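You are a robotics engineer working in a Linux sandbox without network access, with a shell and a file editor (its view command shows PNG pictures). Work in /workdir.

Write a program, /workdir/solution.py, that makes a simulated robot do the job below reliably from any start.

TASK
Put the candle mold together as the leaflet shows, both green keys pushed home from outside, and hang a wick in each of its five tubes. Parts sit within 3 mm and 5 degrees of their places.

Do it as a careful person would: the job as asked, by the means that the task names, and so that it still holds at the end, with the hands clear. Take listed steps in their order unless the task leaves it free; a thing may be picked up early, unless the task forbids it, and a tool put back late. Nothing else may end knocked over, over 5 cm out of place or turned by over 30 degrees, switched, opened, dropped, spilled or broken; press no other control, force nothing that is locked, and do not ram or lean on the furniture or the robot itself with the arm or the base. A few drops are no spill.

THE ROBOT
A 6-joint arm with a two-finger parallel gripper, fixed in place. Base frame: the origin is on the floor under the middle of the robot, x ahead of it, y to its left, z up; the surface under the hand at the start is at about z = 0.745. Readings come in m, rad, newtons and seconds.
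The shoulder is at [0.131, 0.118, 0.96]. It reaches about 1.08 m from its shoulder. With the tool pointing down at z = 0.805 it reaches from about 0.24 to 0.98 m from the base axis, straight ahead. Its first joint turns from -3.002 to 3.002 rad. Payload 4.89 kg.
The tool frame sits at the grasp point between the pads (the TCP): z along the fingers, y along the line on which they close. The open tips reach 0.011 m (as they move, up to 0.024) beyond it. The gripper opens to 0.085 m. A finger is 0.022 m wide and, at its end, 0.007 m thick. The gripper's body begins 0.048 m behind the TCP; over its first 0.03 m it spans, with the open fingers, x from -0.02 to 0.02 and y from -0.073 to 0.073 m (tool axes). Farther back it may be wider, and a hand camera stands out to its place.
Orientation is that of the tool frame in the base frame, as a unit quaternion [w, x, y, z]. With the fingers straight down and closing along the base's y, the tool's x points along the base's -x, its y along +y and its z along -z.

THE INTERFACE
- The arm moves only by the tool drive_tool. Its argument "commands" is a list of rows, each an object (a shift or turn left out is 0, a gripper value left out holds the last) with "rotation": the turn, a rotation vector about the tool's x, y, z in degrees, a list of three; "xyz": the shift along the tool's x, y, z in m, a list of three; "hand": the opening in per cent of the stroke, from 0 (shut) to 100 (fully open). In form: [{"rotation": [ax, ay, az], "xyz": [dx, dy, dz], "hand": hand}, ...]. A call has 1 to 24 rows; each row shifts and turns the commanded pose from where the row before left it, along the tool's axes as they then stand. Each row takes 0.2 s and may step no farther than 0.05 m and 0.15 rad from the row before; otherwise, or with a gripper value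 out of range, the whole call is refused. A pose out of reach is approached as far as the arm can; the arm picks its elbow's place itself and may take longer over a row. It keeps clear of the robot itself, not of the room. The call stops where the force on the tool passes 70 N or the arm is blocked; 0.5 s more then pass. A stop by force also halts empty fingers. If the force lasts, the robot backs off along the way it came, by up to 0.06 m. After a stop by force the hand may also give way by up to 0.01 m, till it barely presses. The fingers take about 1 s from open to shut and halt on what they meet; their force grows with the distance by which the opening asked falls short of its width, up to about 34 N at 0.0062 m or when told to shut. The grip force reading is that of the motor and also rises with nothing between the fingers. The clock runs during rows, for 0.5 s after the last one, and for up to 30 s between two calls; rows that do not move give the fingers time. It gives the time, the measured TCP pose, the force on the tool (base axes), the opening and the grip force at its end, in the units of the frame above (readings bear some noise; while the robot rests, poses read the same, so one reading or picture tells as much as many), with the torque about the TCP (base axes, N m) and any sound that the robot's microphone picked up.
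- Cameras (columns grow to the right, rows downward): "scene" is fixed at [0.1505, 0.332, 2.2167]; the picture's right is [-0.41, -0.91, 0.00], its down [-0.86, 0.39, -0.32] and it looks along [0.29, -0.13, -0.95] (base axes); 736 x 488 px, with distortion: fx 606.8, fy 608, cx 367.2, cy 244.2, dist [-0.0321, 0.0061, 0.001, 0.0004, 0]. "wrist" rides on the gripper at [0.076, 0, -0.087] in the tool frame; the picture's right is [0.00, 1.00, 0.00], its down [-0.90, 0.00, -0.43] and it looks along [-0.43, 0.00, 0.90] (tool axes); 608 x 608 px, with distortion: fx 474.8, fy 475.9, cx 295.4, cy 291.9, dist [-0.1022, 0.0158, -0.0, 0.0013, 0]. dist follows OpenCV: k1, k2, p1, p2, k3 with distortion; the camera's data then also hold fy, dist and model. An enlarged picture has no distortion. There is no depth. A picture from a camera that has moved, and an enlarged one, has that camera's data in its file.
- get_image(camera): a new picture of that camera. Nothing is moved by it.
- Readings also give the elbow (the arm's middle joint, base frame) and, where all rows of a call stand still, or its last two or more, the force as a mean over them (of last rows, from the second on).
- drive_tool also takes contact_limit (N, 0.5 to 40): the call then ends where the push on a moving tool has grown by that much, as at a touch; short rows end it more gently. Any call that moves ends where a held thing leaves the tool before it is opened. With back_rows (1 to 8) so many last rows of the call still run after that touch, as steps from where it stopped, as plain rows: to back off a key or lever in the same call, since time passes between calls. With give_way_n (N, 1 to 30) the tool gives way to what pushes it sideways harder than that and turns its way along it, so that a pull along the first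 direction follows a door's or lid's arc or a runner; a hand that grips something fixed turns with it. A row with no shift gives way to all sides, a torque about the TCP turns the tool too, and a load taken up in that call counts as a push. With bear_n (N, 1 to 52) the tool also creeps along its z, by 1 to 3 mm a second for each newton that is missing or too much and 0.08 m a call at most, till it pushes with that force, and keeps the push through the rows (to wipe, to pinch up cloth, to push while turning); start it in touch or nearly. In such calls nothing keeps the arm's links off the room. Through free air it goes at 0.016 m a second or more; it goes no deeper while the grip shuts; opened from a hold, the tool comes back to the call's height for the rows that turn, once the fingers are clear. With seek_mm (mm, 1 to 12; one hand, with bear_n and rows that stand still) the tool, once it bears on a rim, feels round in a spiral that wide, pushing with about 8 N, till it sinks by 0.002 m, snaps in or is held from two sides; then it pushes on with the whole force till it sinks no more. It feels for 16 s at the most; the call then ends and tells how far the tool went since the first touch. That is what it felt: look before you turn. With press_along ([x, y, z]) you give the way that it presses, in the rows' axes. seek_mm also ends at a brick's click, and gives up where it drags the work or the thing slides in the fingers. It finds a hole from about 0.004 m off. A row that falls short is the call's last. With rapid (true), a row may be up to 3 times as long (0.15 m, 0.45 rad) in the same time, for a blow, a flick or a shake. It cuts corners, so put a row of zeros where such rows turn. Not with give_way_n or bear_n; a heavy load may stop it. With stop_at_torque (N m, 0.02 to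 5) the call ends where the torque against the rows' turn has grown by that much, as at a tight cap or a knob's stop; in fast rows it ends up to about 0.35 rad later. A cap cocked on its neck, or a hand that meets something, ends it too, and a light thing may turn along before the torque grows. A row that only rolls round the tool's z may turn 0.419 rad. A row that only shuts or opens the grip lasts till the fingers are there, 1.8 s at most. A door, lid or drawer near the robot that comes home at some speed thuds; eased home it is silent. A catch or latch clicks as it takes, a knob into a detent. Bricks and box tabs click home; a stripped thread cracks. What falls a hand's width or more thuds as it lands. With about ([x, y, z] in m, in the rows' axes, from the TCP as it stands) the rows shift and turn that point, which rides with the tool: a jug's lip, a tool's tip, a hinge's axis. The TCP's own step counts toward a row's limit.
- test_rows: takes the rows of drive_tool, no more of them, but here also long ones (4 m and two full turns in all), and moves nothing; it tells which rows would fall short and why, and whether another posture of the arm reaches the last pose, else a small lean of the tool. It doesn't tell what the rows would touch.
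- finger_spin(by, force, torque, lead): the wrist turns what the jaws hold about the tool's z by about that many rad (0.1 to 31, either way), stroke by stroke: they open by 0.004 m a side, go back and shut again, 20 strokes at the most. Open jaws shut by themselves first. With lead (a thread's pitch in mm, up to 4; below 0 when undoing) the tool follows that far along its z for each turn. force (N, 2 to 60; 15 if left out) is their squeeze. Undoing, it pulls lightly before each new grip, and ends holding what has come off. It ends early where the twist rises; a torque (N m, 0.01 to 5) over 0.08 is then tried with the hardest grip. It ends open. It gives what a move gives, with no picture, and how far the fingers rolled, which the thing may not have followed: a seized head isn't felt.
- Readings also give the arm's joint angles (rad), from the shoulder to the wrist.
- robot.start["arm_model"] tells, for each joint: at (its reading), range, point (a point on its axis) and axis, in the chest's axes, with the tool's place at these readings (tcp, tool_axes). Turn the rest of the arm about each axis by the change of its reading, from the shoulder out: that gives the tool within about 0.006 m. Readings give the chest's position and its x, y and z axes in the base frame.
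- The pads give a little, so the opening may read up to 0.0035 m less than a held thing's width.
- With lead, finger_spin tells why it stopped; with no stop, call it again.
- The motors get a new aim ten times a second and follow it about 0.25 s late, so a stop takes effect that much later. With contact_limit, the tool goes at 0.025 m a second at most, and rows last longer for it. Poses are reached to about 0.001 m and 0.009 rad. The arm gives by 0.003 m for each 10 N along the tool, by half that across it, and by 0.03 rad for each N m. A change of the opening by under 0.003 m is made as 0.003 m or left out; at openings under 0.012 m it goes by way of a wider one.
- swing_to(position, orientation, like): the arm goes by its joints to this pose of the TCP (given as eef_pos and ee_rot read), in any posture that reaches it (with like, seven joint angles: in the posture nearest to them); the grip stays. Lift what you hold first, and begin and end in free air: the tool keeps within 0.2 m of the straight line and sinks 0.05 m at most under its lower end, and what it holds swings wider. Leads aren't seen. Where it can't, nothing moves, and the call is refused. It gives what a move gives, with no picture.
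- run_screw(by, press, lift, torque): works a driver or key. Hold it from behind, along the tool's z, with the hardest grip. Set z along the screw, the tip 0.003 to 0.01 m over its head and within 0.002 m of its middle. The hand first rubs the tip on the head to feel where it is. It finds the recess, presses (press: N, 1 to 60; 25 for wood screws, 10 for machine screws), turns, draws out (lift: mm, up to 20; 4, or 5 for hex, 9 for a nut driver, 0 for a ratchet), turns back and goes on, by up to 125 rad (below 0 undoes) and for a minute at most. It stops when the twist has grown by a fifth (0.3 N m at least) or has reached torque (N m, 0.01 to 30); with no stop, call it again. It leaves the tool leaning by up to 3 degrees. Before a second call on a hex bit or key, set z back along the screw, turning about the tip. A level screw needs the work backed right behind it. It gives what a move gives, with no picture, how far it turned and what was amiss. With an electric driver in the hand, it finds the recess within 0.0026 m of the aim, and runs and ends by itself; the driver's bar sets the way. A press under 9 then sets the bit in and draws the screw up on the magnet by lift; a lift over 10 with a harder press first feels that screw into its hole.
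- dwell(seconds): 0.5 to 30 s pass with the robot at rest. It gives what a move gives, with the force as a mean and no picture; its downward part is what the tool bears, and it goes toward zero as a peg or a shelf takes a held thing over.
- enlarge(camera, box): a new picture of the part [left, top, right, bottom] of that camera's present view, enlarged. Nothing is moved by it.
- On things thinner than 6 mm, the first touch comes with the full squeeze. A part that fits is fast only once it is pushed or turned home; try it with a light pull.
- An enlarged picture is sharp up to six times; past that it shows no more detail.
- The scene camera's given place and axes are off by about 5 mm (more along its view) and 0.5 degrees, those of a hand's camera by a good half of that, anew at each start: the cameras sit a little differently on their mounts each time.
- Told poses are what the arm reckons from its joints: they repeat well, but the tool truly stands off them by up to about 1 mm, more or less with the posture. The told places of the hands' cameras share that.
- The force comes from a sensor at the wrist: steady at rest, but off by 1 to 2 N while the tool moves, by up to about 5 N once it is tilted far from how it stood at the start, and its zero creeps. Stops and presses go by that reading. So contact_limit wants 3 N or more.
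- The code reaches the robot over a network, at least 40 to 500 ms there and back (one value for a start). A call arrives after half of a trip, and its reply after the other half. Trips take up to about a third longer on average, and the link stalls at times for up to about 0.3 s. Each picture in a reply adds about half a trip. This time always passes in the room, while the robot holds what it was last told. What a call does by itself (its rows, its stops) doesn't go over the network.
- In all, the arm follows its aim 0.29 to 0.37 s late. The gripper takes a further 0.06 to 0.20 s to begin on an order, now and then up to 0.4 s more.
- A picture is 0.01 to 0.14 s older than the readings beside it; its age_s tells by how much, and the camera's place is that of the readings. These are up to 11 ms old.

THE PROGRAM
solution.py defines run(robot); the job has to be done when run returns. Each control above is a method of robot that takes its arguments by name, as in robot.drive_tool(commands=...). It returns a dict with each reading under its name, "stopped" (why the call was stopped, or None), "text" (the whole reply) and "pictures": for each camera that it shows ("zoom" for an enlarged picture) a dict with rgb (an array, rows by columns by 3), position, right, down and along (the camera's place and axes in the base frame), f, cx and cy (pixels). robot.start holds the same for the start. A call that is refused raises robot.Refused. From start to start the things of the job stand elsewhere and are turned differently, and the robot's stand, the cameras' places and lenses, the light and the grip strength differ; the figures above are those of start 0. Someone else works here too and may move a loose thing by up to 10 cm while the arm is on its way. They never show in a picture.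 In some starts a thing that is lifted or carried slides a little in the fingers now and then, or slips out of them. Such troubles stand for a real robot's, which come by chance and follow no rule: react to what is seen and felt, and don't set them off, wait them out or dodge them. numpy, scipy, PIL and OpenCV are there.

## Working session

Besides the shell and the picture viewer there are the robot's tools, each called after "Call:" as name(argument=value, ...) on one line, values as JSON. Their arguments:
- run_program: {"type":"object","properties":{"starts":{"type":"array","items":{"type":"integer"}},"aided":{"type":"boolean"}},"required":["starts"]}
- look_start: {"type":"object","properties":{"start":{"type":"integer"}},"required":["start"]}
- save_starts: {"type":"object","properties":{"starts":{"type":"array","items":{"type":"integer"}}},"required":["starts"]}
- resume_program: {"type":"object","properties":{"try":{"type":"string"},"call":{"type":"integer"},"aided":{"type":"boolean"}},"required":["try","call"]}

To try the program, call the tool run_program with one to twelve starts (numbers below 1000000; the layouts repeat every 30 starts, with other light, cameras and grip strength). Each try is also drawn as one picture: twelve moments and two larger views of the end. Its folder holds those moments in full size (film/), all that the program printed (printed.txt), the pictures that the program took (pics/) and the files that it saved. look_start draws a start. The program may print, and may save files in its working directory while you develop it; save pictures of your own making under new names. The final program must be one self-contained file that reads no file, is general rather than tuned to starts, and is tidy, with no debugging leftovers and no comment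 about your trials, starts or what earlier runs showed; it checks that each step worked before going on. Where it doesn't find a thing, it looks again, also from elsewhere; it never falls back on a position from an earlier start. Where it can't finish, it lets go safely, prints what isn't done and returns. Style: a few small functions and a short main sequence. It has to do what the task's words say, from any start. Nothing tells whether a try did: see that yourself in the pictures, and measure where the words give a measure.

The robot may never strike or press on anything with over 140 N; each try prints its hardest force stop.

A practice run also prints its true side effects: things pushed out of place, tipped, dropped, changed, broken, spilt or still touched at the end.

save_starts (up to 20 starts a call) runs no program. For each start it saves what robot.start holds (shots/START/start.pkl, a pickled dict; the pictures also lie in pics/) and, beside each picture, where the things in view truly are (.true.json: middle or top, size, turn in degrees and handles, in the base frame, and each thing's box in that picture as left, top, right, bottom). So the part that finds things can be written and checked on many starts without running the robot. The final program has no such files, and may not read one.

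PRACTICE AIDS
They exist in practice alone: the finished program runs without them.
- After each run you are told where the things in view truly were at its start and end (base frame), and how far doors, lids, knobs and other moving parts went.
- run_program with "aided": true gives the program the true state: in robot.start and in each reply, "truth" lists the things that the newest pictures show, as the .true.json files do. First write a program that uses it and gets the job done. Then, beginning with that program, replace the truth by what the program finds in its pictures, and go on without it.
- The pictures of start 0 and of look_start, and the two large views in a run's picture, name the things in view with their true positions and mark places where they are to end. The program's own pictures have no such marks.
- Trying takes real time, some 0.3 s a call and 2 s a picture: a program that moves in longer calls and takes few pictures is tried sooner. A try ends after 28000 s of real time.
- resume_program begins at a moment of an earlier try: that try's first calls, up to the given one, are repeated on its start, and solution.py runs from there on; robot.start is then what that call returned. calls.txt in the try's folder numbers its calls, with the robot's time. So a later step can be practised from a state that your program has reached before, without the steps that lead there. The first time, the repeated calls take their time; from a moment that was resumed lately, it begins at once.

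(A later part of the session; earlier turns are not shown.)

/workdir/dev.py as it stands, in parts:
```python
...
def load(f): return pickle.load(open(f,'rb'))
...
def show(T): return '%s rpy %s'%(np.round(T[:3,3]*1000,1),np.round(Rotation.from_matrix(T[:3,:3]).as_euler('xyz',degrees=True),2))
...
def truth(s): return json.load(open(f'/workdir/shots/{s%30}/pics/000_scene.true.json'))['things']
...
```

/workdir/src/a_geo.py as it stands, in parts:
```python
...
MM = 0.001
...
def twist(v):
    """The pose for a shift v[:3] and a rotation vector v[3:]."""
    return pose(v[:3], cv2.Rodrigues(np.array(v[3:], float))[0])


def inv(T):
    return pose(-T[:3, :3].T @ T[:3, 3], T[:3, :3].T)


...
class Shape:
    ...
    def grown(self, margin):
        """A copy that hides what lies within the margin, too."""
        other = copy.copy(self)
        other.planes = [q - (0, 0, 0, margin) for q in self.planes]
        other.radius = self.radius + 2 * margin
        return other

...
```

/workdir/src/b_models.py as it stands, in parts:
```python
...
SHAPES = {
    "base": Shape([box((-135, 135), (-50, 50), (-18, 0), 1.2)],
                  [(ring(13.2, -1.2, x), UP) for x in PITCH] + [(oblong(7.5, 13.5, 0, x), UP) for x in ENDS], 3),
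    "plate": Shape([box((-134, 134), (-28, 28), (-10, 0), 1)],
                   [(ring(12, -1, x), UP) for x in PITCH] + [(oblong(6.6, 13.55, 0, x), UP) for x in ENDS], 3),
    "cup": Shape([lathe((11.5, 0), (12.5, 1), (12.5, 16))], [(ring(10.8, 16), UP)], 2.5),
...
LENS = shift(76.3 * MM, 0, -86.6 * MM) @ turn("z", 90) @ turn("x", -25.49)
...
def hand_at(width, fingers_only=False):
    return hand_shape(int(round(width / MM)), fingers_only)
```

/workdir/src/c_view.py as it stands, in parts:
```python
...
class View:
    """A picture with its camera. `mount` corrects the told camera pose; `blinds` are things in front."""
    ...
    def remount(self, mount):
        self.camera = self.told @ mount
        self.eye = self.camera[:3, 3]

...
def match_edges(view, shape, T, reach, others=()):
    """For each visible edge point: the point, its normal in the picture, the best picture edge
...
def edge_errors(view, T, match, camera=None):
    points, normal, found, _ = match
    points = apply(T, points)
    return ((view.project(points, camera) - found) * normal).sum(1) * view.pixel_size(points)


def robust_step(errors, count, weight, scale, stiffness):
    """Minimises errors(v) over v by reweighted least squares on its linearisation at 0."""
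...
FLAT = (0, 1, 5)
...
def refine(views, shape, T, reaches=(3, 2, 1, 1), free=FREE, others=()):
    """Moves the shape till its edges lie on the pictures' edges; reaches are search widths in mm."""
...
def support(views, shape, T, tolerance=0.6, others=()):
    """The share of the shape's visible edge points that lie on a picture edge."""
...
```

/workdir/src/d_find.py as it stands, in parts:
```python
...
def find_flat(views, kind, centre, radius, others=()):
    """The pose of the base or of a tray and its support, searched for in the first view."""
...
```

```bash
cd /workdir && cat src/c_view.py src/d_find.py src/e_arm.py
```

```text
# ---------------------------------------------------------------- pictures and model fitting

class View:
    """A picture with its camera. `mount` corrects the told camera pose; `blinds` are things in front."""

    def __init__(self, picture, mount=np.eye(4), blinds=()):
        self.rgb = np.ascontiguousarray(picture["rgb"])
        self.lab = cv2.GaussianBlur(cv2.cvtColor(self.rgb.astype(np.float32) / 255, cv2.COLOR_RGB2Lab), (0, 0), 0.8)
        self.size = np.array(self.rgb.shape[1::-1])
        self.focal = np.array([picture["f"], picture.get("fy", picture["f"])])
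        self.centre = np.array([picture["cx"], picture["cy"]]) - 0.5
        self.dist = np.array(picture.get("dist", np.zeros(5)), float)
        self.told = frame(picture["position"], picture["along"], picture["right"])
        self.blinds = list(blinds)
        self.remount(mount)

    def remount(self, mount):
        self.camera = self.told @ mount
        self.eye = self.camera[:3, 3]

    def project(self, points, camera=None):
        camera = self.camera if camera is None else camera
        local = (points - camera[:3, 3]) @ camera[:3, :3]
        xy = (local[..., :2] / np.maximum(local[..., 2:], 0.01)).clip(-1.5, 1.5)
        k1, k2, p1, p2, k3 = self.dist
        x, y = xy[..., 0], xy[..., 1]
        r2 = x * x + y * y
        radial = 1 + r2 * (k1 + r2 * (k2 + r2 * k3))
        bent = np.stack([x * radial + 2 * p1 * x * y + p2 * (r2 + 2 * x * x),
                         y * radial + p1 * (r2 + 2 * y * y) + 2 * p2 * x * y], -1)
        return bent * self.focal + self.centre

    def rays(self, pixels):
        xy = ((np.asarray(pixels, float) - self.centre) / self.focal).reshape(-1, 1, 2)
        xy = cv2.undistortPoints(xy, np.eye(3), self.dist).reshape(-1, 2)
        return unit(np.column_stack([xy, np.ones(len(xy))]) @ self.camera[:3, :3].T)

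    def on_level(self, pixels, z):
        rays = self.rays(pixels)
        return self.eye + rays * ((z - self.eye[2]) / np.minimum(rays[:, 2], -1e-3))[:, None]

    def pixel_size(self, points):
        return np.maximum((points - self.eye) @ self.camera[:3, 2], 0.01) / self.focal[0]

    def sees(self, points, others=()):
        pixels = self.project(points)
        seen = ((pixels > 3) & (pixels < self.size - 4)).all(1)
        for shape, T in [*self.blinds, *others]:
            local, eye = apply(inv(T), points), apply(inv(T), self.eye)
            near = seen & (np.linalg.norm(np.cross(unit(local - eye), shape.middle - eye), axis=1) < shape.radius)
            if near.any():
                seen[near] = ~shape.hides(local[near], eye)
        return seen


def sample(image, pixels):
    pixels = pixels.astype(np.float32)
    return cv2.remap(image, pixels[..., 0], pixels[..., 1], cv2.INTER_LINEAR, borderMode=cv2.BORDER_REPLICATE)


def visible_edges(view, shape, T, others=()):
    """The indices of the shape's edge points that show in the view."""
    eye = apply(inv(T), view.eye)
    sight = unit(eye - shape.points)
    left, right = (sight * shape.left).sum(1), (sight * shape.right).sum(1)
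    shown = np.where(shape.rim, left > 0.15, (left * right < 0) | (shape.crease & (left > 0) & (right > 0)))
    index = np.flatnonzero(shown)
    index = index[~shape.hides(shape.points[index] + 0.2 * MM * sight[index], eye)]
    return index[view.sees(apply(T, shape.points[index]), others)]


def match_edges(view, shape, T, reach, others=()):
    """For each visible edge point: the point, its normal in the picture, the best picture edge
    within `reach` (m) along that normal, and that edge's strength."""
    index = visible_edges(view, shape, T, others)
    if len(index) < 3:
        return np.zeros((0, 3)), np.zeros((0, 2)), np.zeros((0, 2)), np.zeros(0)
    points = apply(T, shape.points[index])
    pixels = view.project(points)
    along = unit(view.project(points + 1e-4 * shape.tangents[index] @ T[:3, :3].T) - pixels)
    normal = along[:, ::-1] * (1, -1)
    span = max(2.0, reach / np.median(view.pixel_size(points)))
    stride = max(0.7, span / 10)
    steps = np.arange(-int(span / stride) - 2, int(span / stride) + 3) * stride
    lines = pixels[:, None] + steps[None, :, None] * normal[:, None]
    colour = sum(sample(view.lab, lines + k * along[:, None]) for k in (-1.5, 0, 1.5)) / 3
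    slope = np.linalg.norm(colour[:, 2:] - colour[:, :-2], axis=2)
    before, here, after = slope[:, :-2], slope[:, 1:-1], slope[:, 2:]
    peaks = np.where((here >= before) & (here > after), here, 0)
    best = (np.sqrt(peaks) * np.exp(-0.7 * (steps[2:-2] / span) ** 2)).argmax(1)
    pick = np.arange(len(best)), best
    fraction = (0.5 * (before - after) / np.minimum(before - 2 * here + after, -1e-6))[pick].clip(-1, 1)
    offset = steps[2:-2][best] + fraction * stride
    return shape.points[index], normal, pixels + offset[:, None] * normal, peaks[pick]


def edge_errors(view, T, match, camera=None):
    points, normal, found, _ = match
    points = apply(T, points)
    return ((view.project(points, camera) - found) * normal).sum(1) * view.pixel_size(points)


def robust_step(errors, count, weight, scale, stiffness):
    """Minimises errors(v) over v by reweighted least squares on its linearisation at 0."""
    e = errors(np.zeros(count))
    J = np.column_stack([(errors(1e-5 * d) - e) / 1e-5 for d in np.eye(count)])
    v = np.zeros(count)
    for _ in range(4):
        w = weight / (1 + ((e + J @ v) / scale) ** 2) ** 2
        v = -np.linalg.solve(J.T @ (J * w[:, None]) + np.diag(stiffness), J.T @ (w * e))
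    return v


FLAT = (0, 1, 5)
FREE = (0, 1, 2, 3, 4, 5)


def refine(views, shape, T, reaches=(3, 2, 1, 1), free=FREE, others=()):
    """Moves the shape till its edges lie on the pictures' edges; reaches are search widths in mm."""
    for reach in reaches:
        matches = [match_edges(view, shape, T, reach * MM, others) for view in views]
        weight = np.concatenate([m[3] for m in matches]).clip(0, 6) / 6
        if weight.sum() < 5:
            break
        centre = pose(apply(T, shape.middle))

        def moved(v):
            return centre @ twist(np.eye(6)[:, free] @ v) @ inv(centre) @ T

        def errors(v):
            trial = moved(v)
            return np.concatenate([edge_errors(view, trial, m) for view, m in zip(views, matches)])

        stiffness = np.repeat([0.1, 0.1 * shape.radius ** 2], 3)[list(free)]
        T = moved(robust_step(errors, len(free), weight, 0.7 * reach * MM, stiffness))
    return T


def support(views, shape, T, tolerance=0.6, others=()):
    """The share of the shape's visible edge points that lie on a picture edge."""
    hits = []
    for view in views:
        limit = max(tolerance * MM, view.pixel_size(T[:3, 3]))
        match = match_edges(view, shape, T, 2.5 * limit, others)
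        hits.append((np.abs(edge_errors(view, T, match)) < limit) * (match[3] / 4).clip(0, 1))
    hits = np.concatenate(hits)
    return hits.sum() / (len(hits) + 8)


# ---------------------------------------------------------------- finding things

def level_outline(shape, z):
    """The shape's edge points at the height z, and their directions as doubled complex angles."""
    keep = (np.abs(shape.points[:, 2] - z) < 1.3 * MM) & (np.abs(shape.tangents[:, 2]) < 0.1)
    weight = np.where(shape.rim[keep], 1.0, 0.7)
    return shape.points[keep, :2] @ (1, 1j), weight * (shape.tangents[keep, :2] @ (1, 1j)) ** 2


def edge_map(view, z, centre, radius, cell):
    """The picture's edges on the level z as doubled complex directions, and the map's corner."""
    ticks = np.arange(-radius, radius, cell)
    x, y = np.meshgrid(centre[0] + ticks, centre[1] + ticks)
    pixels = view.project(np.stack([x, y, np.full_like(x, z)], -1))
    inside = ((pixels > 0) & (pixels < view.size - 1)).all(-1)
    image = cv2.GaussianBlur(sample(view.lab, pixels), (0, 0), 0.8)
    gx, gy = (cv2.Sobel(image, cv2.CV_32F, *d, scale=0.125) for d in ((1, 0), (0, 1)))
    doubled = -((gx + 1j * gy) ** 2).sum(-1)
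    return inside * doubled / (np.abs(doubled) + 2.0), complex(x[0, 0], y[0, 0])


def find_outline(view, outline, z, centre, radius, yaws, count, cell=2.5 * MM):
    """The best places (x, y, yaw, score) for a level outline within the radius round the centre."""
    points, directions = outline
    edges, corner = edge_map(view, z, centre, radius, cell)
    size = [fft.next_fast_len(n + int(np.abs(points).max() / cell)) for n in edges.shape]
    spectrum = fft.fft2(edges.astype(np.complex64), size)
    best, best_yaw = np.zeros(edges.shape), np.zeros(edges.shape)
    for yaw in yaws:
        spin = np.exp(1j * np.radians(yaw))
        cells = np.round(points * spin / cell)
        kernel = np.zeros(size, np.complex64)
        np.add.at(kernel, (cells.imag.astype(int), cells.real.astype(int)), directions * spin ** 2)
        score = fft.ifft2(spectrum * fft.fft2(kernel).conj()).real[:len(edges), :len(edges)]
        best_yaw[score > best] = yaw
        best = np.maximum(best, score)
    rows, columns = np.nonzero((best == cv2.dilate(best, np.ones((7, 7)))) & (best > 0))
    order = np.argsort(-best[rows, columns])[:count]
    return [(corner.real + c * cell, corner.imag + r * cell, best_yaw[r, c], best[r, c] / np.abs(directions).sum())
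            for r, c in zip(rows[order], columns[order])]


def find_flat(views, kind, centre, radius, others=()):
    """The pose of the base or of a tray and its support, searched for in the first view."""
    shape = SHAPES[kind]
    z = TABLE - shape.corners[:, 2].min()
    top = shape.corners[:, 2].max()
    found = [(0.0, None)]
    for x, y, yaw, _ in find_outline(views[0], level_outline(shape, top), z + top, centre, radius, range(0, 180, 2), 4):
        for flip in (0, 180):
            T = refine(views, shape, shift(x, y, z) @ turn("z", yaw + flip), (5, 4, 3, 2), FLAT, others)
            found.append((support(views, shape, T, 1.5, others), T))
    return max(found, key=lambda f: f[0])


# ---------------------------------------------------------------- the arm

def between(A, B, step, degrees=8.0):
    """Evenly spaced poses on the straight way from A to B, without A."""
    distance, rotation = gap(A, B)
    count = int(max(1, np.ceil(distance / step), np.ceil(rotation / degrees)))
    spin = Rotation.from_matrix(A[:3, :3].T @ B[:3, :3]).as_rotvec()
    return [pose(A[:3, 3] + s * (B[:3, 3] - A[:3, 3]), A[:3, :3] @ cv2.Rodrigues(s * spin)[0])
            for s in np.arange(1, count + 1) / count]


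class Kinematics:
    """The arm's joints, as robot.start describes them."""

    def __init__(self, start):
        model = start["arm_model"]
        self.used = [i for i, axis in enumerate(model["axis"]) if np.any(axis)]
        chest = np.array(start["chest position"], float)
        self.rest, self.limits, axes, points = (np.array(model[k], float)[self.used]
                                                for k in ("at", "range", "axis", "point"))
        self.axes, self.points = unit(axes), points + chest
        self.tool = frame(chest + model["tcp"], model["tool_axes"][2], model["tool_axes"][0])

    def forward(self, q):
        """The tool's pose, and each joint's point and axis."""
        T, points, axes = np.eye(4), [], []
        for point, axis, change in zip(self.points, self.axes, q - self.rest):
            points.append(apply(T, point))
            axes.append(T[:3, :3] @ axis)
            rot = cv2.Rodrigues(axis * change)[0]
            T = T @ pose(point - rot @ point, rot)
        return T @ self.tool, np.array(points), np.array(axes)

    def solve(self, T):
        """Joint angles for the pose in the start's kind of posture, or None if it is out of easy reach."""
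        swing = heading(T[:3, 3] - self.points[0]) - heading(self.tool[:3, 3] - self.points[0])
        roll = heading(T[:3, 1]) - heading(self.tool[:3, 1]) - swing
        q = self.rest + np.radians([swing, 0, 0, 0, 0, -roll])
        for _ in range(25):
            now, points, axes = self.forward(q)
            error = np.r_[T[:3, 3] - now[:3, 3], cv2.Rodrigues(T[:3, :3] @ now[:3, :3].T)[0].ravel()]
            if np.abs(error).max() < 2e-4:
                q[5] = (q[5] + np.pi) % (2 * np.pi) - np.pi
                inside = (q > self.limits[:, 0] + 0.12).all() and (q < self.limits[:, 1] - 0.12).all()
                return q if inside and q[2] > 0.3 and abs(np.sin(q[4])) > 0.4 else None
            J = np.hstack([np.cross(axes, now[:3, 3] - points), axes]).T
            step = J.T @ np.linalg.solve(J @ J.T + 1e-4 * np.eye(6), error)
            q = q + step / max(1.0, np.abs(step).max() / 0.5)
        return None

    def spheres(self, q):
        """The middles of balls, 6 cm in radius, that cover the forearm and the wrist."""
        T, points, _ = self.forward(q)
        chain = [points[2], points[3], points[4], apply(T, (0, 0, -0.242))]
        return np.vstack([np.linspace(a, b, n) for a, b, n in zip(chain, chain[1:], (8, 4, 4))])


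class Arm:
    """Moves the hand and takes pictures. Poses are those of the wrist camera's reckoning."""

    def __init__(self, robot):
        self.robot = robot
        self.joints = Kinematics(robot.start)
        self.mount = np.eye(4)
        self.offsets = [np.zeros(6)]
        self.note(robot.start)

    def note(self, reply):
        w, x, y, z = reply["ee_rot"]
        self.reading = pose(reply["eef_pos"], Rotation.from_quat([x, y, z, w]).as_matrix())
        bias = twist(np.mean(self.offsets[-12:], axis=0))
        self.hand = pose(self.reading[:3, 3] + bias[:3, 3], bias[:3, :3] @ self.reading[:3, :3])
        self.q = np.array(reply["joint angles"])[self.joints.used]
        self.width, self.force, self.stopped = reply["width"], np.array(reply["contact_force"]), reply["stopped"]
        return reply

    def follow(self, path, step=45 * MM, **options):
        """Drives through the poses; returns False if something stopped the hand."""
        poses = [T for A, B in zip([self.hand, *path], path) for T in between(A, B, step)]
        while poses:
            batch = between(self.hand, poses[0], 48 * MM, 8.4) + poses[1:]
            batch, poses = batch[:24], batch[24:]
            moves = [inv(A) @ B for A, B in zip([self.hand, *batch], batch)]
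            self.note(self.robot.drive_tool(commands=[
                {"xyz": M[:3, 3].tolist(), "rotation": Rotation.from_matrix(M[:3, :3]).as_rotvec(True).tolist()}
                for M in moves], **options))
            if self.stopped:
                return False
        return True

    def grip(self, width):
        row = {"hand": float(np.clip(100 * width / STROKE, 0, 100))}
        self.note(self.robot.drive_tool(commands=[row, {}]))
        return self.width

    def view(self, picture):
        view = View(picture, self.mount)
        self.hand = view.told @ inv(LENS)
        view.blinds = [(hand_at(self.width, True).grown(1.5 * MM), self.hand)]
        return view

    def look(self):
        view = self.view(self.robot.get_image(camera="wrist")["pictures"]["wrist"])
        spin = cv2.Rodrigues(self.hand[:3, :3] @ self.reading[:3, :3].T)[0].ravel()
        self.offsets.append(np.r_[self.hand[:3, 3] - self.reading[:3, 3], spin])
        return view

    def zoom(self, view, points, margin=8 * MM):
        """An enlarged picture of the part of the present view that holds the points."""
        pixels = view.project(points)
        half = np.ptp(pixels, axis=0).max() / 2 + margin / view.pixel_size(points).min()
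        half = int(np.clip(half, view.size[0] / 12, view.size[0] / 2))
        u, v = np.clip((pixels.min(0) + pixels.max(0)) / 2, half, view.size - half).astype(int).tolist()
        reply = self.robot.enlarge(camera="wrist", box=[u - half, v - half, u + half, v + half])
        return self.view(reply["pictures"]["zoom"])


def tool_down(bearing, pitch=0.0):
    """Fingers down, the camera looking toward the bearing; pitch swings the fingers that way, too."""
    return turn("z", bearing) @ turn("y", 180 - pitch)


def viewpoint(target, bearing, slant, distance):
    """The hand's pose for seeing the target from `slant` degrees off the vertical."""
    T = tool_down(bearing, slant - 15)
    sight = T[:3, :3] @ (-np.sin(np.radians(15)), 0, np.cos(np.radians(15)))
    return pose(np.asarray(target) - distance * sight - T[:3, :3] @ LENS[:3, 3], T[:3, :3])
```

```bash
cd /workdir && cat dev.py collect.py build.sh sheet.py
```

```text
import pickle,glob,os
exec(open('/workdir/src/a_geo.py').read())
def load(f): return pickle.load(open(f,'rb'))
def camT(P):
    R=np.column_stack([P['right'],P['down'],P['along']]); u,s,vt=np.linalg.svd(R)
    return pose(P['position'],u@vt)
def project(P,T,X):
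    c=apply(inv(T),X); x=c[...,0]/c[...,2]; y=c[...,1]/c[...,2]
    if 'dist' in P:
        k1,k2,p1,p2,k3=P['dist']; r2=x*x+y*y; s=1+r2*(k1+r2*(k2+r2*k3))
        x,y=x*s+2*p1*x*y+p2*(r2+2*x*x), y*s+p1*(r2+2*y*y)+2*p2*x*y
    return np.stack([P['cx']+P['f']*x,P['cy']+P.get('fy',P['f'])*y],-1)
def rect(P,C,T,xr,yr,ppm,grid=10):
    xs=np.arange(xr[0],xr[1],1/ppm); ys=np.arange(yr[1],yr[0],-1/ppm)
    X,Y=np.meshgrid(xs,ys); W=apply(T,np.stack([X,Y,0*X],-1)*MM)
    uv=project(P,C,W).astype(np.float32)
    im=cv2.remap(P['rgb'][:,:,::-1].copy(),uv[...,0],uv[...,1],cv2.INTER_CUBIC)
    im=(255*(im/255.)**0.6).astype(np.uint8); o=im.copy()
    for x in np.arange(np.ceil(xr[0]/grid)*grid,xr[1],grid):
        u=int(round((x-xr[0])*ppm)); cv2.line(o,(u,0),(u,o.shape[0]),(255,255,0),1); cv2.putText(im,'%d'%x,(u+1,10),0,0.33,(255,0,0),1)
    for y in np.arange(np.ceil(yr[0]/grid)*grid,yr[1],grid):
        v=int(round((yr[1]-y)*ppm)); cv2.line(o,(0,v),(o.shape[1],v),(255,255,0),1); cv2.putText(im,'%d'%y,(1,v-1),0,0.33,(255,0,0),1)
    return cv2.addWeighted(im,0.8,o,0.2,0)
exec(open('/workdir/src/c_view.py').read())
np.set_printoptions(precision=2,suppress=True,linewidth=200)
def draw(view,items,k=1,crop=None,gamma=0.7):
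    im=(255*(view.rgb[:,:,::-1]/255.)**gamma).astype(np.uint8); im=cv2.resize(im,None,fx=k,fy=k,interpolation=cv2.INTER_CUBIC)
    for j,(shape,T) in enumerate(items):
        idx=visible_edges(view,shape,T)
        for u in view.project(apply(T,shape.points[idx])):
            u=(u+0.5)*k-0.5; cv2.circle(im,(int(u[0]*16),int(u[1]*16)),12,[(255,255,0),(0,255,0),(255,0,255),(255,0,0)][j%4],-1,cv2.LINE_AA,4)
    return im
def show(T): return '%s rpy %s'%(np.round(T[:3,3]*1000,1),np.round(Rotation.from_matrix(T[:3,:3]).as_euler('xyz',degrees=True),2))
NOM=shift(0.0764,0,-0.0865)@turn('z',90)@turn('x',-25.49)
def fingers(w):
    h=w*500; t=11+np.sqrt(57.5**2-(h-5.7)**2)-44
    return Shape([b*[1,s,1] for s in (1,-1) for b in (box((-13,13),(h-2,h+14),(t-40,t+2)),box((-22,22),(h-2,h+34),(t-60,t-34)))]+[box((-22,22),(-75,75),(-90,-45))],spacing=50)
def mkview(f,mount=np.eye(4)):
    P=load(f); v=View(P,mount); v.blinds=[(fingers(P.get('width',0.085)),v.told@inv(NOM))]; return v
def fitdims(views,make,dims,T,free=FREE,reaches=(2,1,1,.6,.6,.4,.4),fixed=(),others=()):
    names=[k for k in dims if k not in fixed]
    for reach in reaches:
        sh=make(**dims); Js=[];es=[];ws=[]
        alt=[make(**{**dims,k:dims[k]+1e-3}) for k in names]
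        from scipy.spatial import cKDTree
        trees=[cKDTree(a.points) for a in alt]
        for v in views:
            m=match_edges(v,sh,T,reach*MM,others)
            if len(m[0])==0: continue
            e=edge_errors(v,T,m); cols=[]
            for d in free:
                c=pose(T[:3,3]); cols.append((edge_errors(v,c@twist(np.eye(6)[d]*1e-6)@inv(c)@T,m)-e)/1e-6)
            for a,t in zip(alt,trees):
                dd,i=t.query(m[0]); cols.append(np.where(dd<1e-5,(edge_errors(v,T,(a.points[i],)+m[1:])-e)/1e-6,0))
            Js.append(np.column_stack(cols));es.append(e);ws.append(m[3].clip(0,6)/6)
        J=np.vstack(Js);e=np.concatenate(es);w=np.concatenate(ws)
        x=robust_step(lambda x:e+J@x,J.shape[1],w,0.6*reach*MM,np.r_[np.array([.1,.1,.1,1e-5,1e-5,1e-5])[list(free)],np.full(len(names),.5)])
        c=pose(T[:3,3]); T=c@twist(np.eye(6)[:,free]@x[:len(free)])@inv(c)@T
        dims={**dims,**{k:dims[k]+1000*d for k,d in zip(names,x[len(free):])}}
    print({k:round(float(v),2) for k,v in dims.items()},show(T),'sup %.2f'%support(views,make(**dims),T))
    return dims,T
import json,time
exec(open('/workdir/src/b_models.py').read())
exec(open('/workdir/src/d_find.py').read())
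def truth(s): return json.load(open(f'/workdir/shots/{s%30}/pics/000_scene.true.json'))['things']
def Rq(q): return Rotation.from_quat([q[1],q[2],q[3],q[0]]).as_matrix()

import pickle
class Rec:
    def __init__(s,r): s.r=r; s.start=r.start; s.Refused=r.Refused
    def __getattr__(s,n):
        def f(**k):
            o=getattr(s.r,n)(**k)
            if o.get('pictures'): s.last=list(o['pictures'].values())[0]
            return o
        return f
def save(r,a,name):
    P=dict(r.last); P['width']=a.width; P['reading']=a.reading
    P['png']=cv2.imencode('.png',P.pop('rgb'))[1]; pickle.dump(P,open(name+'.pkl','wb'))
def go(a,T):
    q=a.joints.solve(T)
    if q is None: return False
    n=int(np.abs(q-a.q).max()/0.2)+2
    path=[a.joints.forward(x)[0] for x in np.linspace(a.q,q,n)[1:-1]]
    ok=a.follow(path+[T])
    if not ok or gap(a.hand,T)[0]>0.003: print('off',a.stopped,gap(a.hand,T))
    return True
def run(robot):
    r=Rec(robot); a=Arm(r)
    T=robot.start['truth']
    if isinstance(T,dict): T=T.get('things',T)
    g=lambda n:np.array([t['centre'] for t in T if n in t['name']])
    B=g('base')[0]; B[2]=0.763; b=heading(B); rad=np.hypot(*B[:2])
    a.follow([shift(z=max(0,1.1-a.hand[2,3]))@a.hand])
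    def shot(name,X,opts):
        for o in opts:
            if go(a,viewpoint(X,*o)):
                v=a.look(); save(r,a,name); return v
        print('no view',name)
    ov={}
    for i,da in enumerate((-26,0,26)):
        ov[i]=shot(f'O{i}',apply(turn('z',da),B),[(b+da,s,0.55) for s in (15,22,30)])
    side=apply(turn('z',b),(0,0.08,0))
    for i,(X,db,s) in enumerate(((B+side,0,10),(B-side,0,10),(B,-85,10),(B,0,42),(B,85,10),(B,160,5))):
        shot(f'B{i}',X,[(b+db,s,0.34),(b+db,s+10,0.34),(b+db*0.8,s,0.34)])
    go(a,viewpoint(B,b,15,0.45))
    w=[t for t in T if 'wick' in t['name']]
    R=shift(*g('wick').mean(0)[:2],BOARD)@turn('z',w[0]['yaw'])
    L=np.vstack([g('cup'),g('tube')]); L=(L.min(0)+L.max(0))/2
    c=[find_flat([ov[i]],'tube tray',L,0.3) for i in (2,)]; sc,L=max(c,key=lambda x:x[0]); print('tube tray',sc,L[:3,3])
    for n,F in (('L',L),('R',R)):
        y=heading(F[:3,0])
        shot(n+'0',apply(F,(-0.08,0,0.02)),[(y,s,0.45) for s in (8,15,22,30,38)])
        shot(n+'1',apply(F,(-0.13,0,0.02)),[(y-40,s,0.45) for s in (38,45)])
        shot(n+'2',apply(F,(-0.13,0,0.02)),[(y+40,s,0.45) for s in (38,45)])
        shot(n+'3',apply(F,(-0.22,0,0.02)),[(y,s,0.45) for s in (15,22,30)])
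#!/bin/bash
# usage: build.sh [extra files]  -> solution.py
cd /workdir; cat src/[a-y]_*.py "$@" > solution.py; python3 -c "import ast;ast.parse(open('/workdir/solution.py').read())"
import sys,cv2,numpy as np
# usage: sheet.py out cols size files...
out,cols,size=sys.argv[1],int(sys.argv[2]),int(sys.argv[3])
ims=[]
for f in sys.argv[4:]:
    im=cv2.imread(f)
    k=size/max(im.shape[:2]); im=cv2.resize(im,None,fx=k,fy=k,interpolation=cv2.INTER_AREA)
    cv2.putText(im,f.split('/')[-2][-7:]+'/'+f.split('/')[-1][:-4],(3,13),0,0.45,(0,255,255),1)
    ims.append(im)
H=max(i.shape[0] for i in ims)
ims=[cv2.copyMakeBorder(i,0,H-i.shape[0],0,size-i.shape[1],0) for i in ims]
while len(ims)%cols: ims.append(ims[0]*0)
cv2.imwrite(out,np.vstack([np.hstack(ims[i:i+cols]) for i in range(0,len(ims),cols)]))
```

View /workdir/start0/pics/000_scene.png

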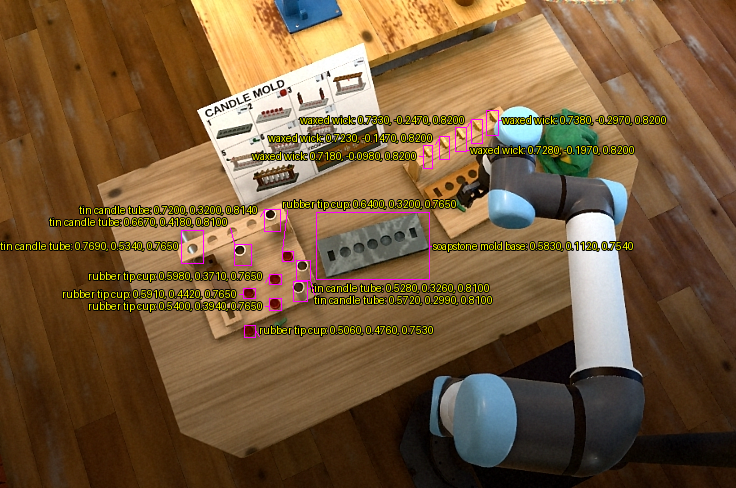

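```bash
cd /workdir && ls runs runs/008_start2 runs/008_start2/pics | head -80; cat shots/2/pics/000_scene.true.json | head -60; ls v | head -100
```

```text
runs:
003_start0
004_start0
005_start1
005_start2
005_start4
006_start0
007_start1
007_start20
007_start27
008_start0
008_start11
008_start12
008_start13
008_start19
008_start2
008_start25
008_start28
008_start3
008_start4
008_start5
008_start8

runs/008_start2:
B0.pkl
B1.pkl
B2.pkl
B3.pkl
B4.pkl
B5.pkl
L0.pkl
L1.pkl
L2.pkl
L3.pkl
O0.pkl
O1.pkl
O2.pkl
R0.pkl
R1.pkl
R2.pkl
R3.pkl
calls.txt
film
film.png
pics
printed.txt
solution.py

runs/008_start2/pics:
000_scene.json
000_scene.png
000_wrist.json
000_wrist.png
004_wrist.json
004_wrist.png
006_wrist.json
006_wrist.png
008_wrist.json
008_wrist.png
011_wrist.json
011_wrist.png
013_wrist.json
013_wrist.png
016_wrist.json
016_wrist.png
018_wrist.json
018_wrist.png
021_wrist.json
021_wrist.png
023_wrist.json
023_wrist.png
027_wrist.json
027_wrist.png
030_wrist.json
030_wrist.png
033_wrist.json
033_wrist.png
035_wrist.json
035_wrist.png
038_wrist.json
{"time_s": 0.0, "things": [{"name": "soapstone mold base", "centre": [0.589, 0.091, 0.754], "size": [0.27, 0.1, 0.018], "yaw": -27.0, "tilt": 0, "foot_top_z": [0.745, 0.763], "box": [267, 219, 412, 333]}, {"name": "rubber tip cup", "centre": [0.64, 0.52, 0.765], "size": [0.025, 0.025, 0.016], "yaw": -90.0, "tilt": 0, "foot_top_z": [0.757, 0.773], "box": [172, 146, 186, 160]}, {"name": "tin candle tube", "centre": [0.72, 0.52, 0.814], "size": [0.027, 0.027, 0.106], "yaw": -90.0, "tilt": 0, "foot_top_z": [0.761, 0.867], "box": [182, 90, 206, 127]}, {"name": "waxed wick", "centre": [0.728, -0.121, 0.82], "size": [0.03, 0.009, 0.1], "yaw": -3.0, "tilt": 0, "foot_top_z": [0.77, 0.87], "box": [471, 241, 486, 267]}, {"name": "rubber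 tip cup", "centre": [0.472, 0.409, 0.753], "size": [0.025, 0.025, 0.016], "yaw": 44.0, "tilt": 0, "foot_top_z": [0.745, 0.761], "box": [166, 237, 181, 251]}, {"name": "tin candle tube", "centre": [0.672, 0.382, 0.81], "size": [0.027, 0.027, 0.106], "yaw": -138.0, "tilt": 0, "foot_top_z": [0.757, 0.863], "box": [224, 140, 246, 174]}, {"name": "waxed wick", "centre": [0.725, -0.171, 0.82], "size": [0.03, 0.009, 0.1], "yaw": -3.0, "tilt": 0, "foot_top_z": [0.77, 0.87], "box": [494, 256, 512, 280]}, {"name": "rubber tip cup", "centre": [0.626, 0.444, 0.765], "size": [0.025, 0.025, 0.016], "yaw": -63.0, "tilt": 0, "foot_top_z": [0.757, 0.773], "box": [197, 167, 211, 181]}, {"name": "tin candle tube", "centre": [0.72, 0.42, 0.814], "size": [0.027, 0.027, 0.106], "yaw": -90.0, "tilt": 0, "foot_top_z": [0.761, 0.867], "box": [222, 112, 244, 148]}, {"name": "waxed wick", "centre": [0.723, -0.221, 0.82], "size": [0.03, 0.009, 0.1], "yaw": -3.0, "tilt": 0, "foot_top_z": [0.77, 0.87], "box": [517, 270, 537, 294]}, {"name": "rubber tip cup", "centre": [0.509, 0.361, 0.758], "size": [0.025, 0.025, 0.016], "yaw": -52.0, "tilt": 39, "foot_top_z": [0.741, 0.775], "box": [195, 233, 211, 247]}, {"name": "tin candle tube", "centre": [0.583, 0.29, 0.81], "size": [0.027, 0.027, 0.106], "yaw": -74.0, "tilt": 0, "foot_top_z": [0.757, 0.863], "box": [237, 198, 258, 230]}, {"name": "waxed wick", "centre": [0.721, -0.271, 0.82], "size": [0.03, 0.009, 0.1], "yaw": -3.0, "tilt": 0, "foot_top_z": [0.77, 0.87], "box": [541, 285, 563, 309]}, {"name": "rubber tip cup", "centre": [0.64, 0.32, 0.765], "size": [0.025, 0.025, 0.016], "yaw": -90.0, "tilt": 0, "foot_top_z": [0.757, 0.773], "box": [251, 189, 264, 203]}, {"name": "tin candle tube", "centre": [0.695, 0.354, 0.769], "size": [0.027, 0.027, 0.106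], "yaw": 78.0, "tilt": 89, "foot_top_z": [0.75, 0.787], "box": [235, 154, 275, 189]}, {"name": "waxed wick", "centre": [0.718, -0.321, 0.82], "size": [0.03, 0.009, 0.1], "yaw": -3.0, "tilt": 0, "foot_top_z": [0.77, 0.87], "box": [565, 301, 589, 323]}]}C0.npy
a.png
b.png
m1.png
m2.png
```

```bash
cd /workdir && cat > ds.py <<'EOF'
exec(open('/workdir/dev.py').read())
RUNS={int(d.split('start')[1]):d for d in sorted(glob.glob('/workdir/runs/00[789]_*')+glob.glob('/workdir/runs/010_*')) if os.path.exists(d+'/O0.pkl')}
def pic(s,n):
    P=load(f'{RUNS[s]}/{n}.pkl'); P['rgb']=cv2.imdecode(P['png'],1); return P
def dsview(s,n,mount=np.eye(4)):
    P=pic(s,n); v=View(P,mount); v.blinds=[(hand_at(P['width'],True).grown(1.5*MM),v.told@inv(LENS))]; return v
def has(s,n): return os.path.exists(f'{RUNS[s]}/{n}.pkl')
def tile(ims,cols,size=None,labels=None):
    out=[]
    for i,im in enumerate(ims):
        if size: k=size/max(im.shape[:2]); im=cv2.resize(im,None,fx=k,fy=k,interpolation=cv2.INTER_AREA)
        im=im.copy()
        if labels: cv2.putText(im,str(labels[i]),(3,14),0,0.5,(0,255,255),1)
        out.append(im)
    H=max(i.shape[0] for i in out);W=max(i.shape[1] for i in out)
    out=[cv2.copyMakeBorder(i,0,H-i.shape[0],0,W-i.shape[1],0) for i in out]
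    while len(out)%cols: out.append(out[0]*0)
    return np.vstack([np.hstack(out[i:i+cols]) for i in range(0,len(out),cols)])
EOF
python3 - <<'EOF'
exec(open('/workdir/ds.py').read())
S=sorted(RUNS)
print(S)
cv2.imwrite('v/a.png',tile([pic(s,'L0')['rgb'][:,:,::-1] for s in S if has(s,'L0')],5,400,[s for s in S if has(s,'L0')]))
cv2.imwrite('v/b.png',tile([pic(s,'R0')['rgb'][:,:,::-1] for s in S if has(s,'R0')],5,400,[s for s in S if has(s,'R0')]))
EOF
```

```text
[0, 1, 2, 3, 4, 5, 8, 11, 12, 13, 19, 20, 25, 27, 28]
```

View /workdir/v/a.png

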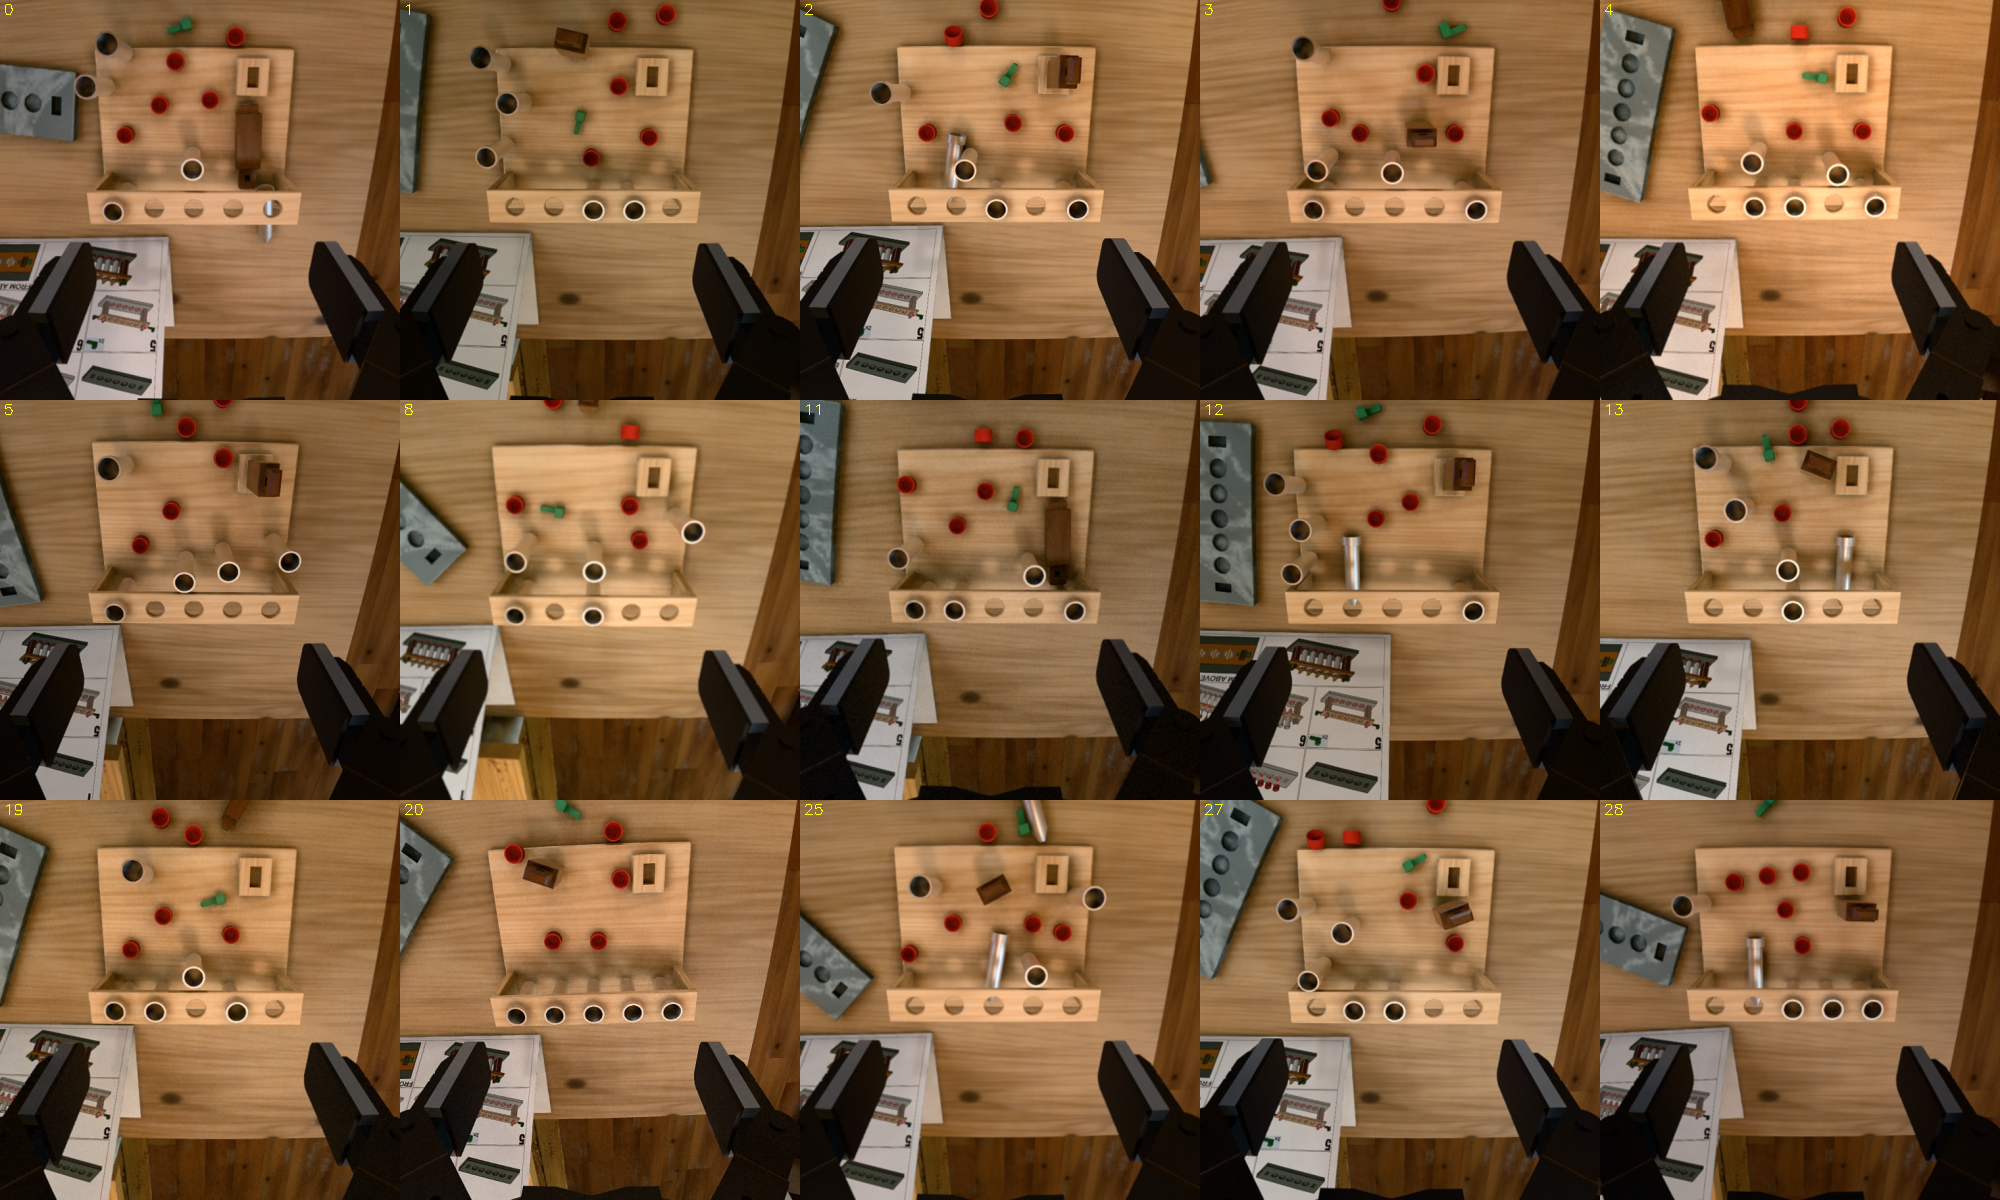

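View /workdir/v/b.png

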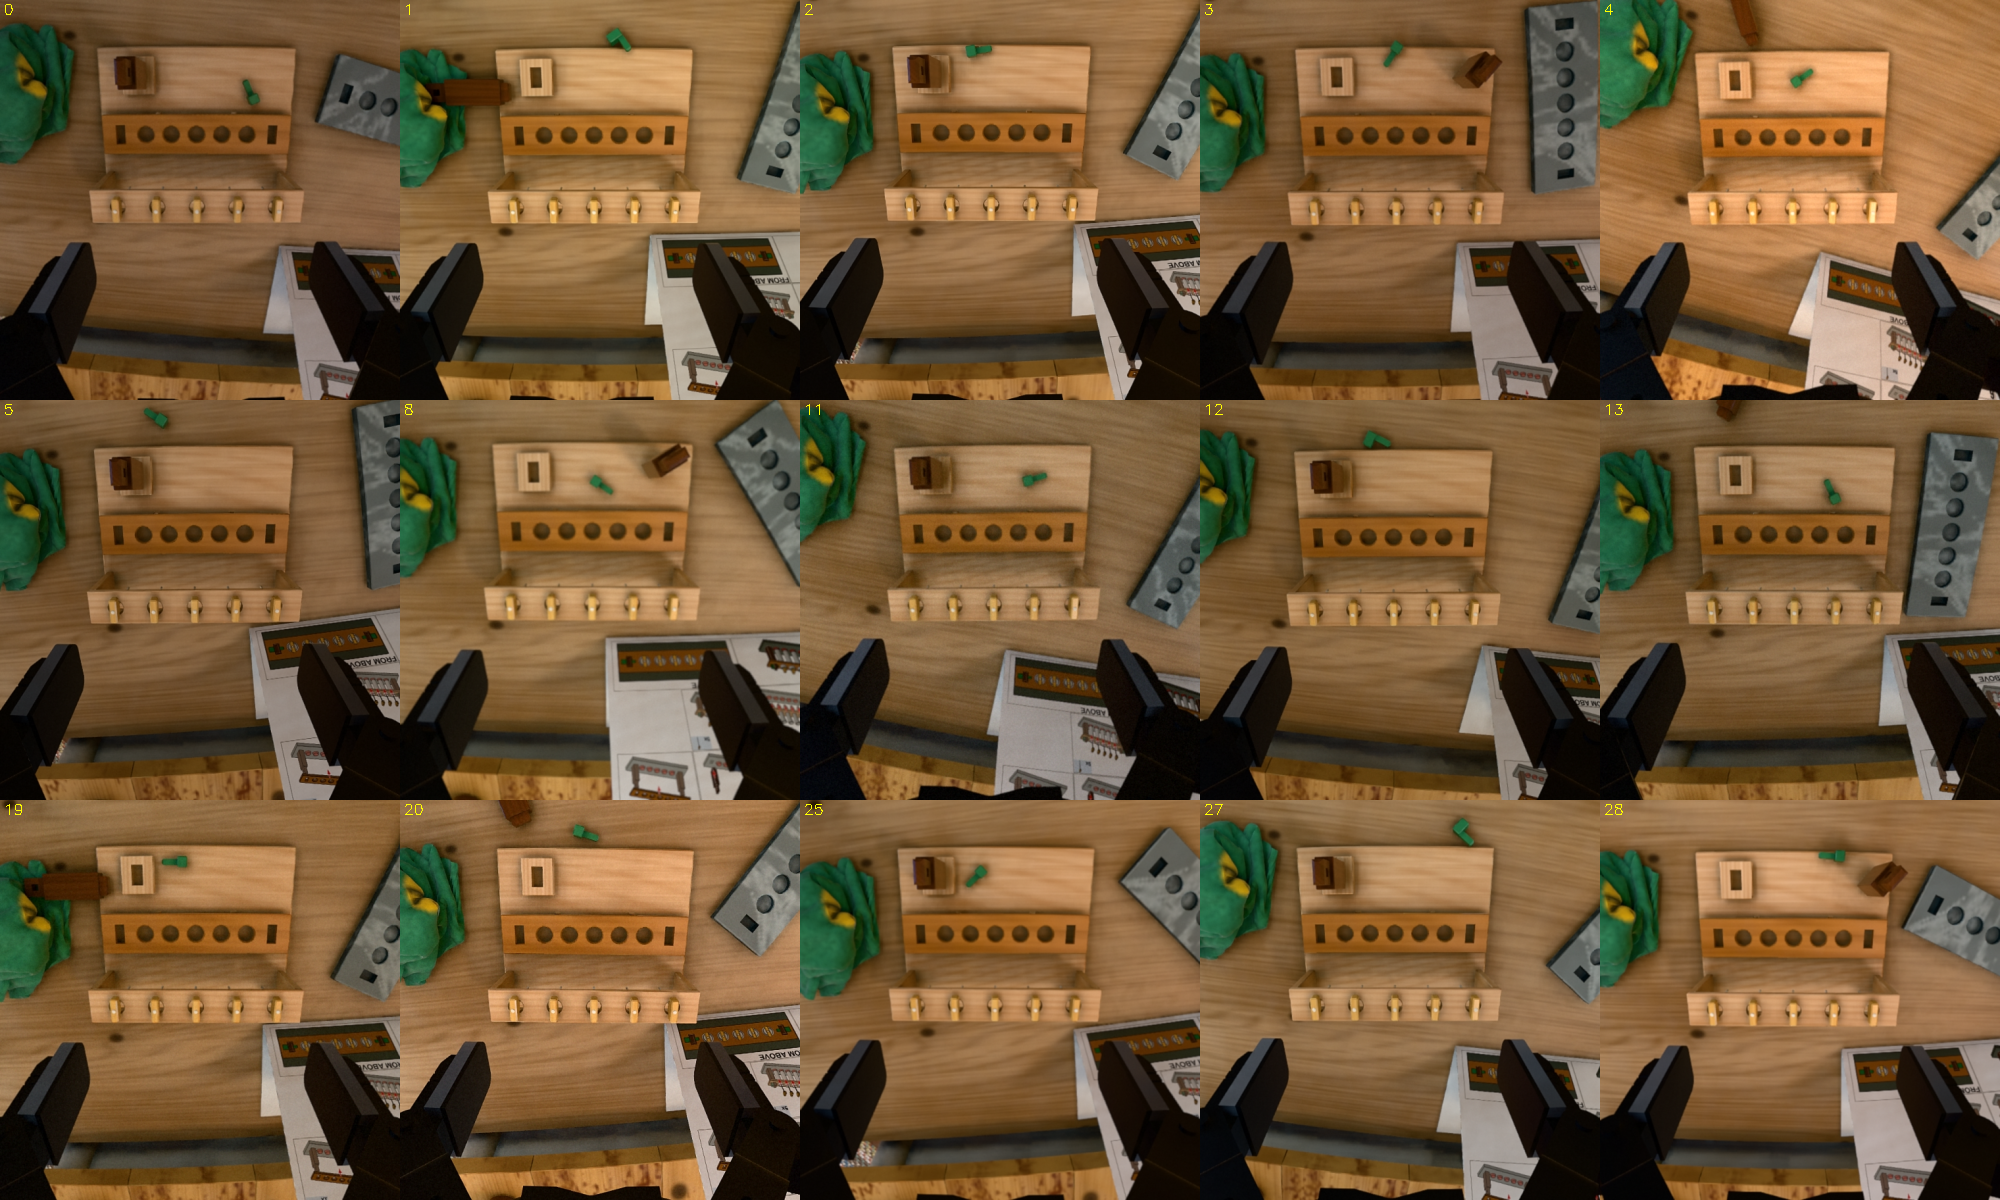

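```bash
cd /workdir && cat >> src/c_view.py <<'EOF'


def calibrate(views, shape, T):
    """The camera's mount, and the pose of a level shape, on which all the views agree."""
    mount = np.eye(4)
    for reaches in ((10, 7, 4, 2), (3, 2), (1.5,), (1,), (0.7,)):
        matches = [match_edges(view, shape, refine([view], shape, T, reaches[:-1], FLAT), reaches[-1] * MM)
                   for view in views]

        def moved(v):
            return T @ twist([*v[:3], 0, 0, v[3]]), mount @ twist(v[4:])

        def errors(v):
            trial, lens = moved(v)
            return np.concatenate([edge_errors(view, trial, m, view.told @ lens) for view, m in zip(views, matches)])

        weight = np.concatenate([m[3] for m in matches]).clip(0, 6) / 6
        T, mount = moved(robust_step(errors, 10, weight, 0.5 * reaches[0] * MM, np.full(10, 1e-3)))
        for view in views:
            view.remount(mount)
    return mount, T
EOF
cat > t.py <<'EOF'
exec(open('/workdir/ds.py').read())
M={}
for s in sorted(RUNS):
    t0=time.time()
    vs=[dsview(s,f'B{i}') for i in range(6) if has(s,f'B{i}')]
    tb=truth(s)[0]
    sc,T=find_flat(vs[:1],'base',np.array(tb['centre']),0.2)
    m,T=calibrate(vs,SHAPES['base'],T)
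    M[s]=(m,T)
    print(s,len(vs),'%.2f'%sc,show(m),'| d',np.round((T[:3,3]-tb['centre']-[0,0,.009])*1000,1),'sup',np.round([support([v],SHAPES['base'],T) for v in vs],2),'%.1fs'%(time.time()-t0))
pickle.dump(M,open('v/mounts.pkl','wb'))
EOF
python3 t.py
```

```text
0 6 0.97 [-3.4  0.4  1. ] rpy [ 0.17  0.16 -0.05] | d [-1.2  0.4 -0.2] sup [0.7  0.96 0.97 0.9  0.96 0.97] 0.9s
1 6 0.97 [ 2.2  0.  -1.3] rpy [ 0.13  0.06 -0.07] | d [0.3 1.1 0. ] sup [0.65 0.85 0.93 0.97 0.96 0.97] 0.7s
2 6 0.97 [ 1.9  1.8 -0. ] rpy [-0.02  0.18 -0.36] | d [-0.4 -1.3  0.6] sup [0.74 0.96 0.97 0.82 0.97 0.97] 0.6s
3 6 0.97 [-3.1  0.9  2.7] rpy [0.19 0.12 0.19] | d [-0.5  0.3 -1. ] sup [0.64 0.78 0.97 0.95 0.96 0.97] 0.6s
4 6 0.94 [ 0.  -0.5 -6.5] rpy [0.08 0.52 0.18] | d [ 0.6 -0.7  1.6] sup [0.97 0.93 0.97 0.85 0.97 0.97] 0.6s
5 6 0.91 [ 0.7 -0.6  2. ] rpy [0.02 0.18 0.33] | d [-0.4  1.1 -0.4] sup [0.77 0.74 0.95 0.97 0.97 0.97] 0.6s
8 6 0.81 [-0.3 -5.   0.2] rpy [-0.43  0.11 -0.06] | d [ 0.3 -1.1  0.1] sup [0.81 0.95 0.95 0.85 0.96 0.97] 0.7s
11 6 0.62 [ 0.5 -0.  -2.1] rpy [-0.13 -0.12 -0.04] | d [ 0.6 -0.4 -0.9] sup [0.69 0.72 0.88 0.97 0.96 0.97] 0.6s
12 6 0.88 [-1.5 -2.4  0.6] rpy [0.25 0.08 0.11] | d [ 0.9 -0.6 -1.6] sup [0.77 0.66 0.95 0.94 0.96 0.97] 0.6s
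13 6 0.89 [-0.1  0.3  6. ] rpy [ 0.02 -0.18  0.1 ] | d [ 0.7 -0.3 -0.2] sup [0.77 0.69 0.95 0.97 0.97 0.97] 0.6s
19 6 0.97 [-1.1 -1.1  2.2] rpy [-0.41 -0.01 -0.02] | d [ 1.2 -0.4 -0. ] sup [0.97 0.95 0.97 0.93 0.92 0.96] 0.6s
20 6 0.80 [-0.1 -0.9 -5.2] rpy [-0.01  0.23 -0.14] | d [-0.4  0.9  0.8] sup [0.9  0.96 0.96 0.89 0.97 0.97] 0.7s
25 6 0.80 [0.8 0.4 0.1] rpy [ 0.05  0.04 -0.1 ] | d [-0.8  0.9  0.2] sup [0.92 0.97 0.97 0.96 0.97 0.97] 0.7s
27 6 0.97 [-0.1  0.6 -1.9] rpy [-0.19  0.11 -0.23] | d [0.5 0.5 0.2] sup [0.96 0.93 0.97 0.94 0.97 0.97] 0.7s
28 6 0.61 [-1.  -0.9 -4.9] rpy [ 0.32  0.16 -0.12] | d [ 1.5 -0.7 -0.1] sup [0.71 0.97 0.97 0.75 0.97 0.97] 0.7s
```

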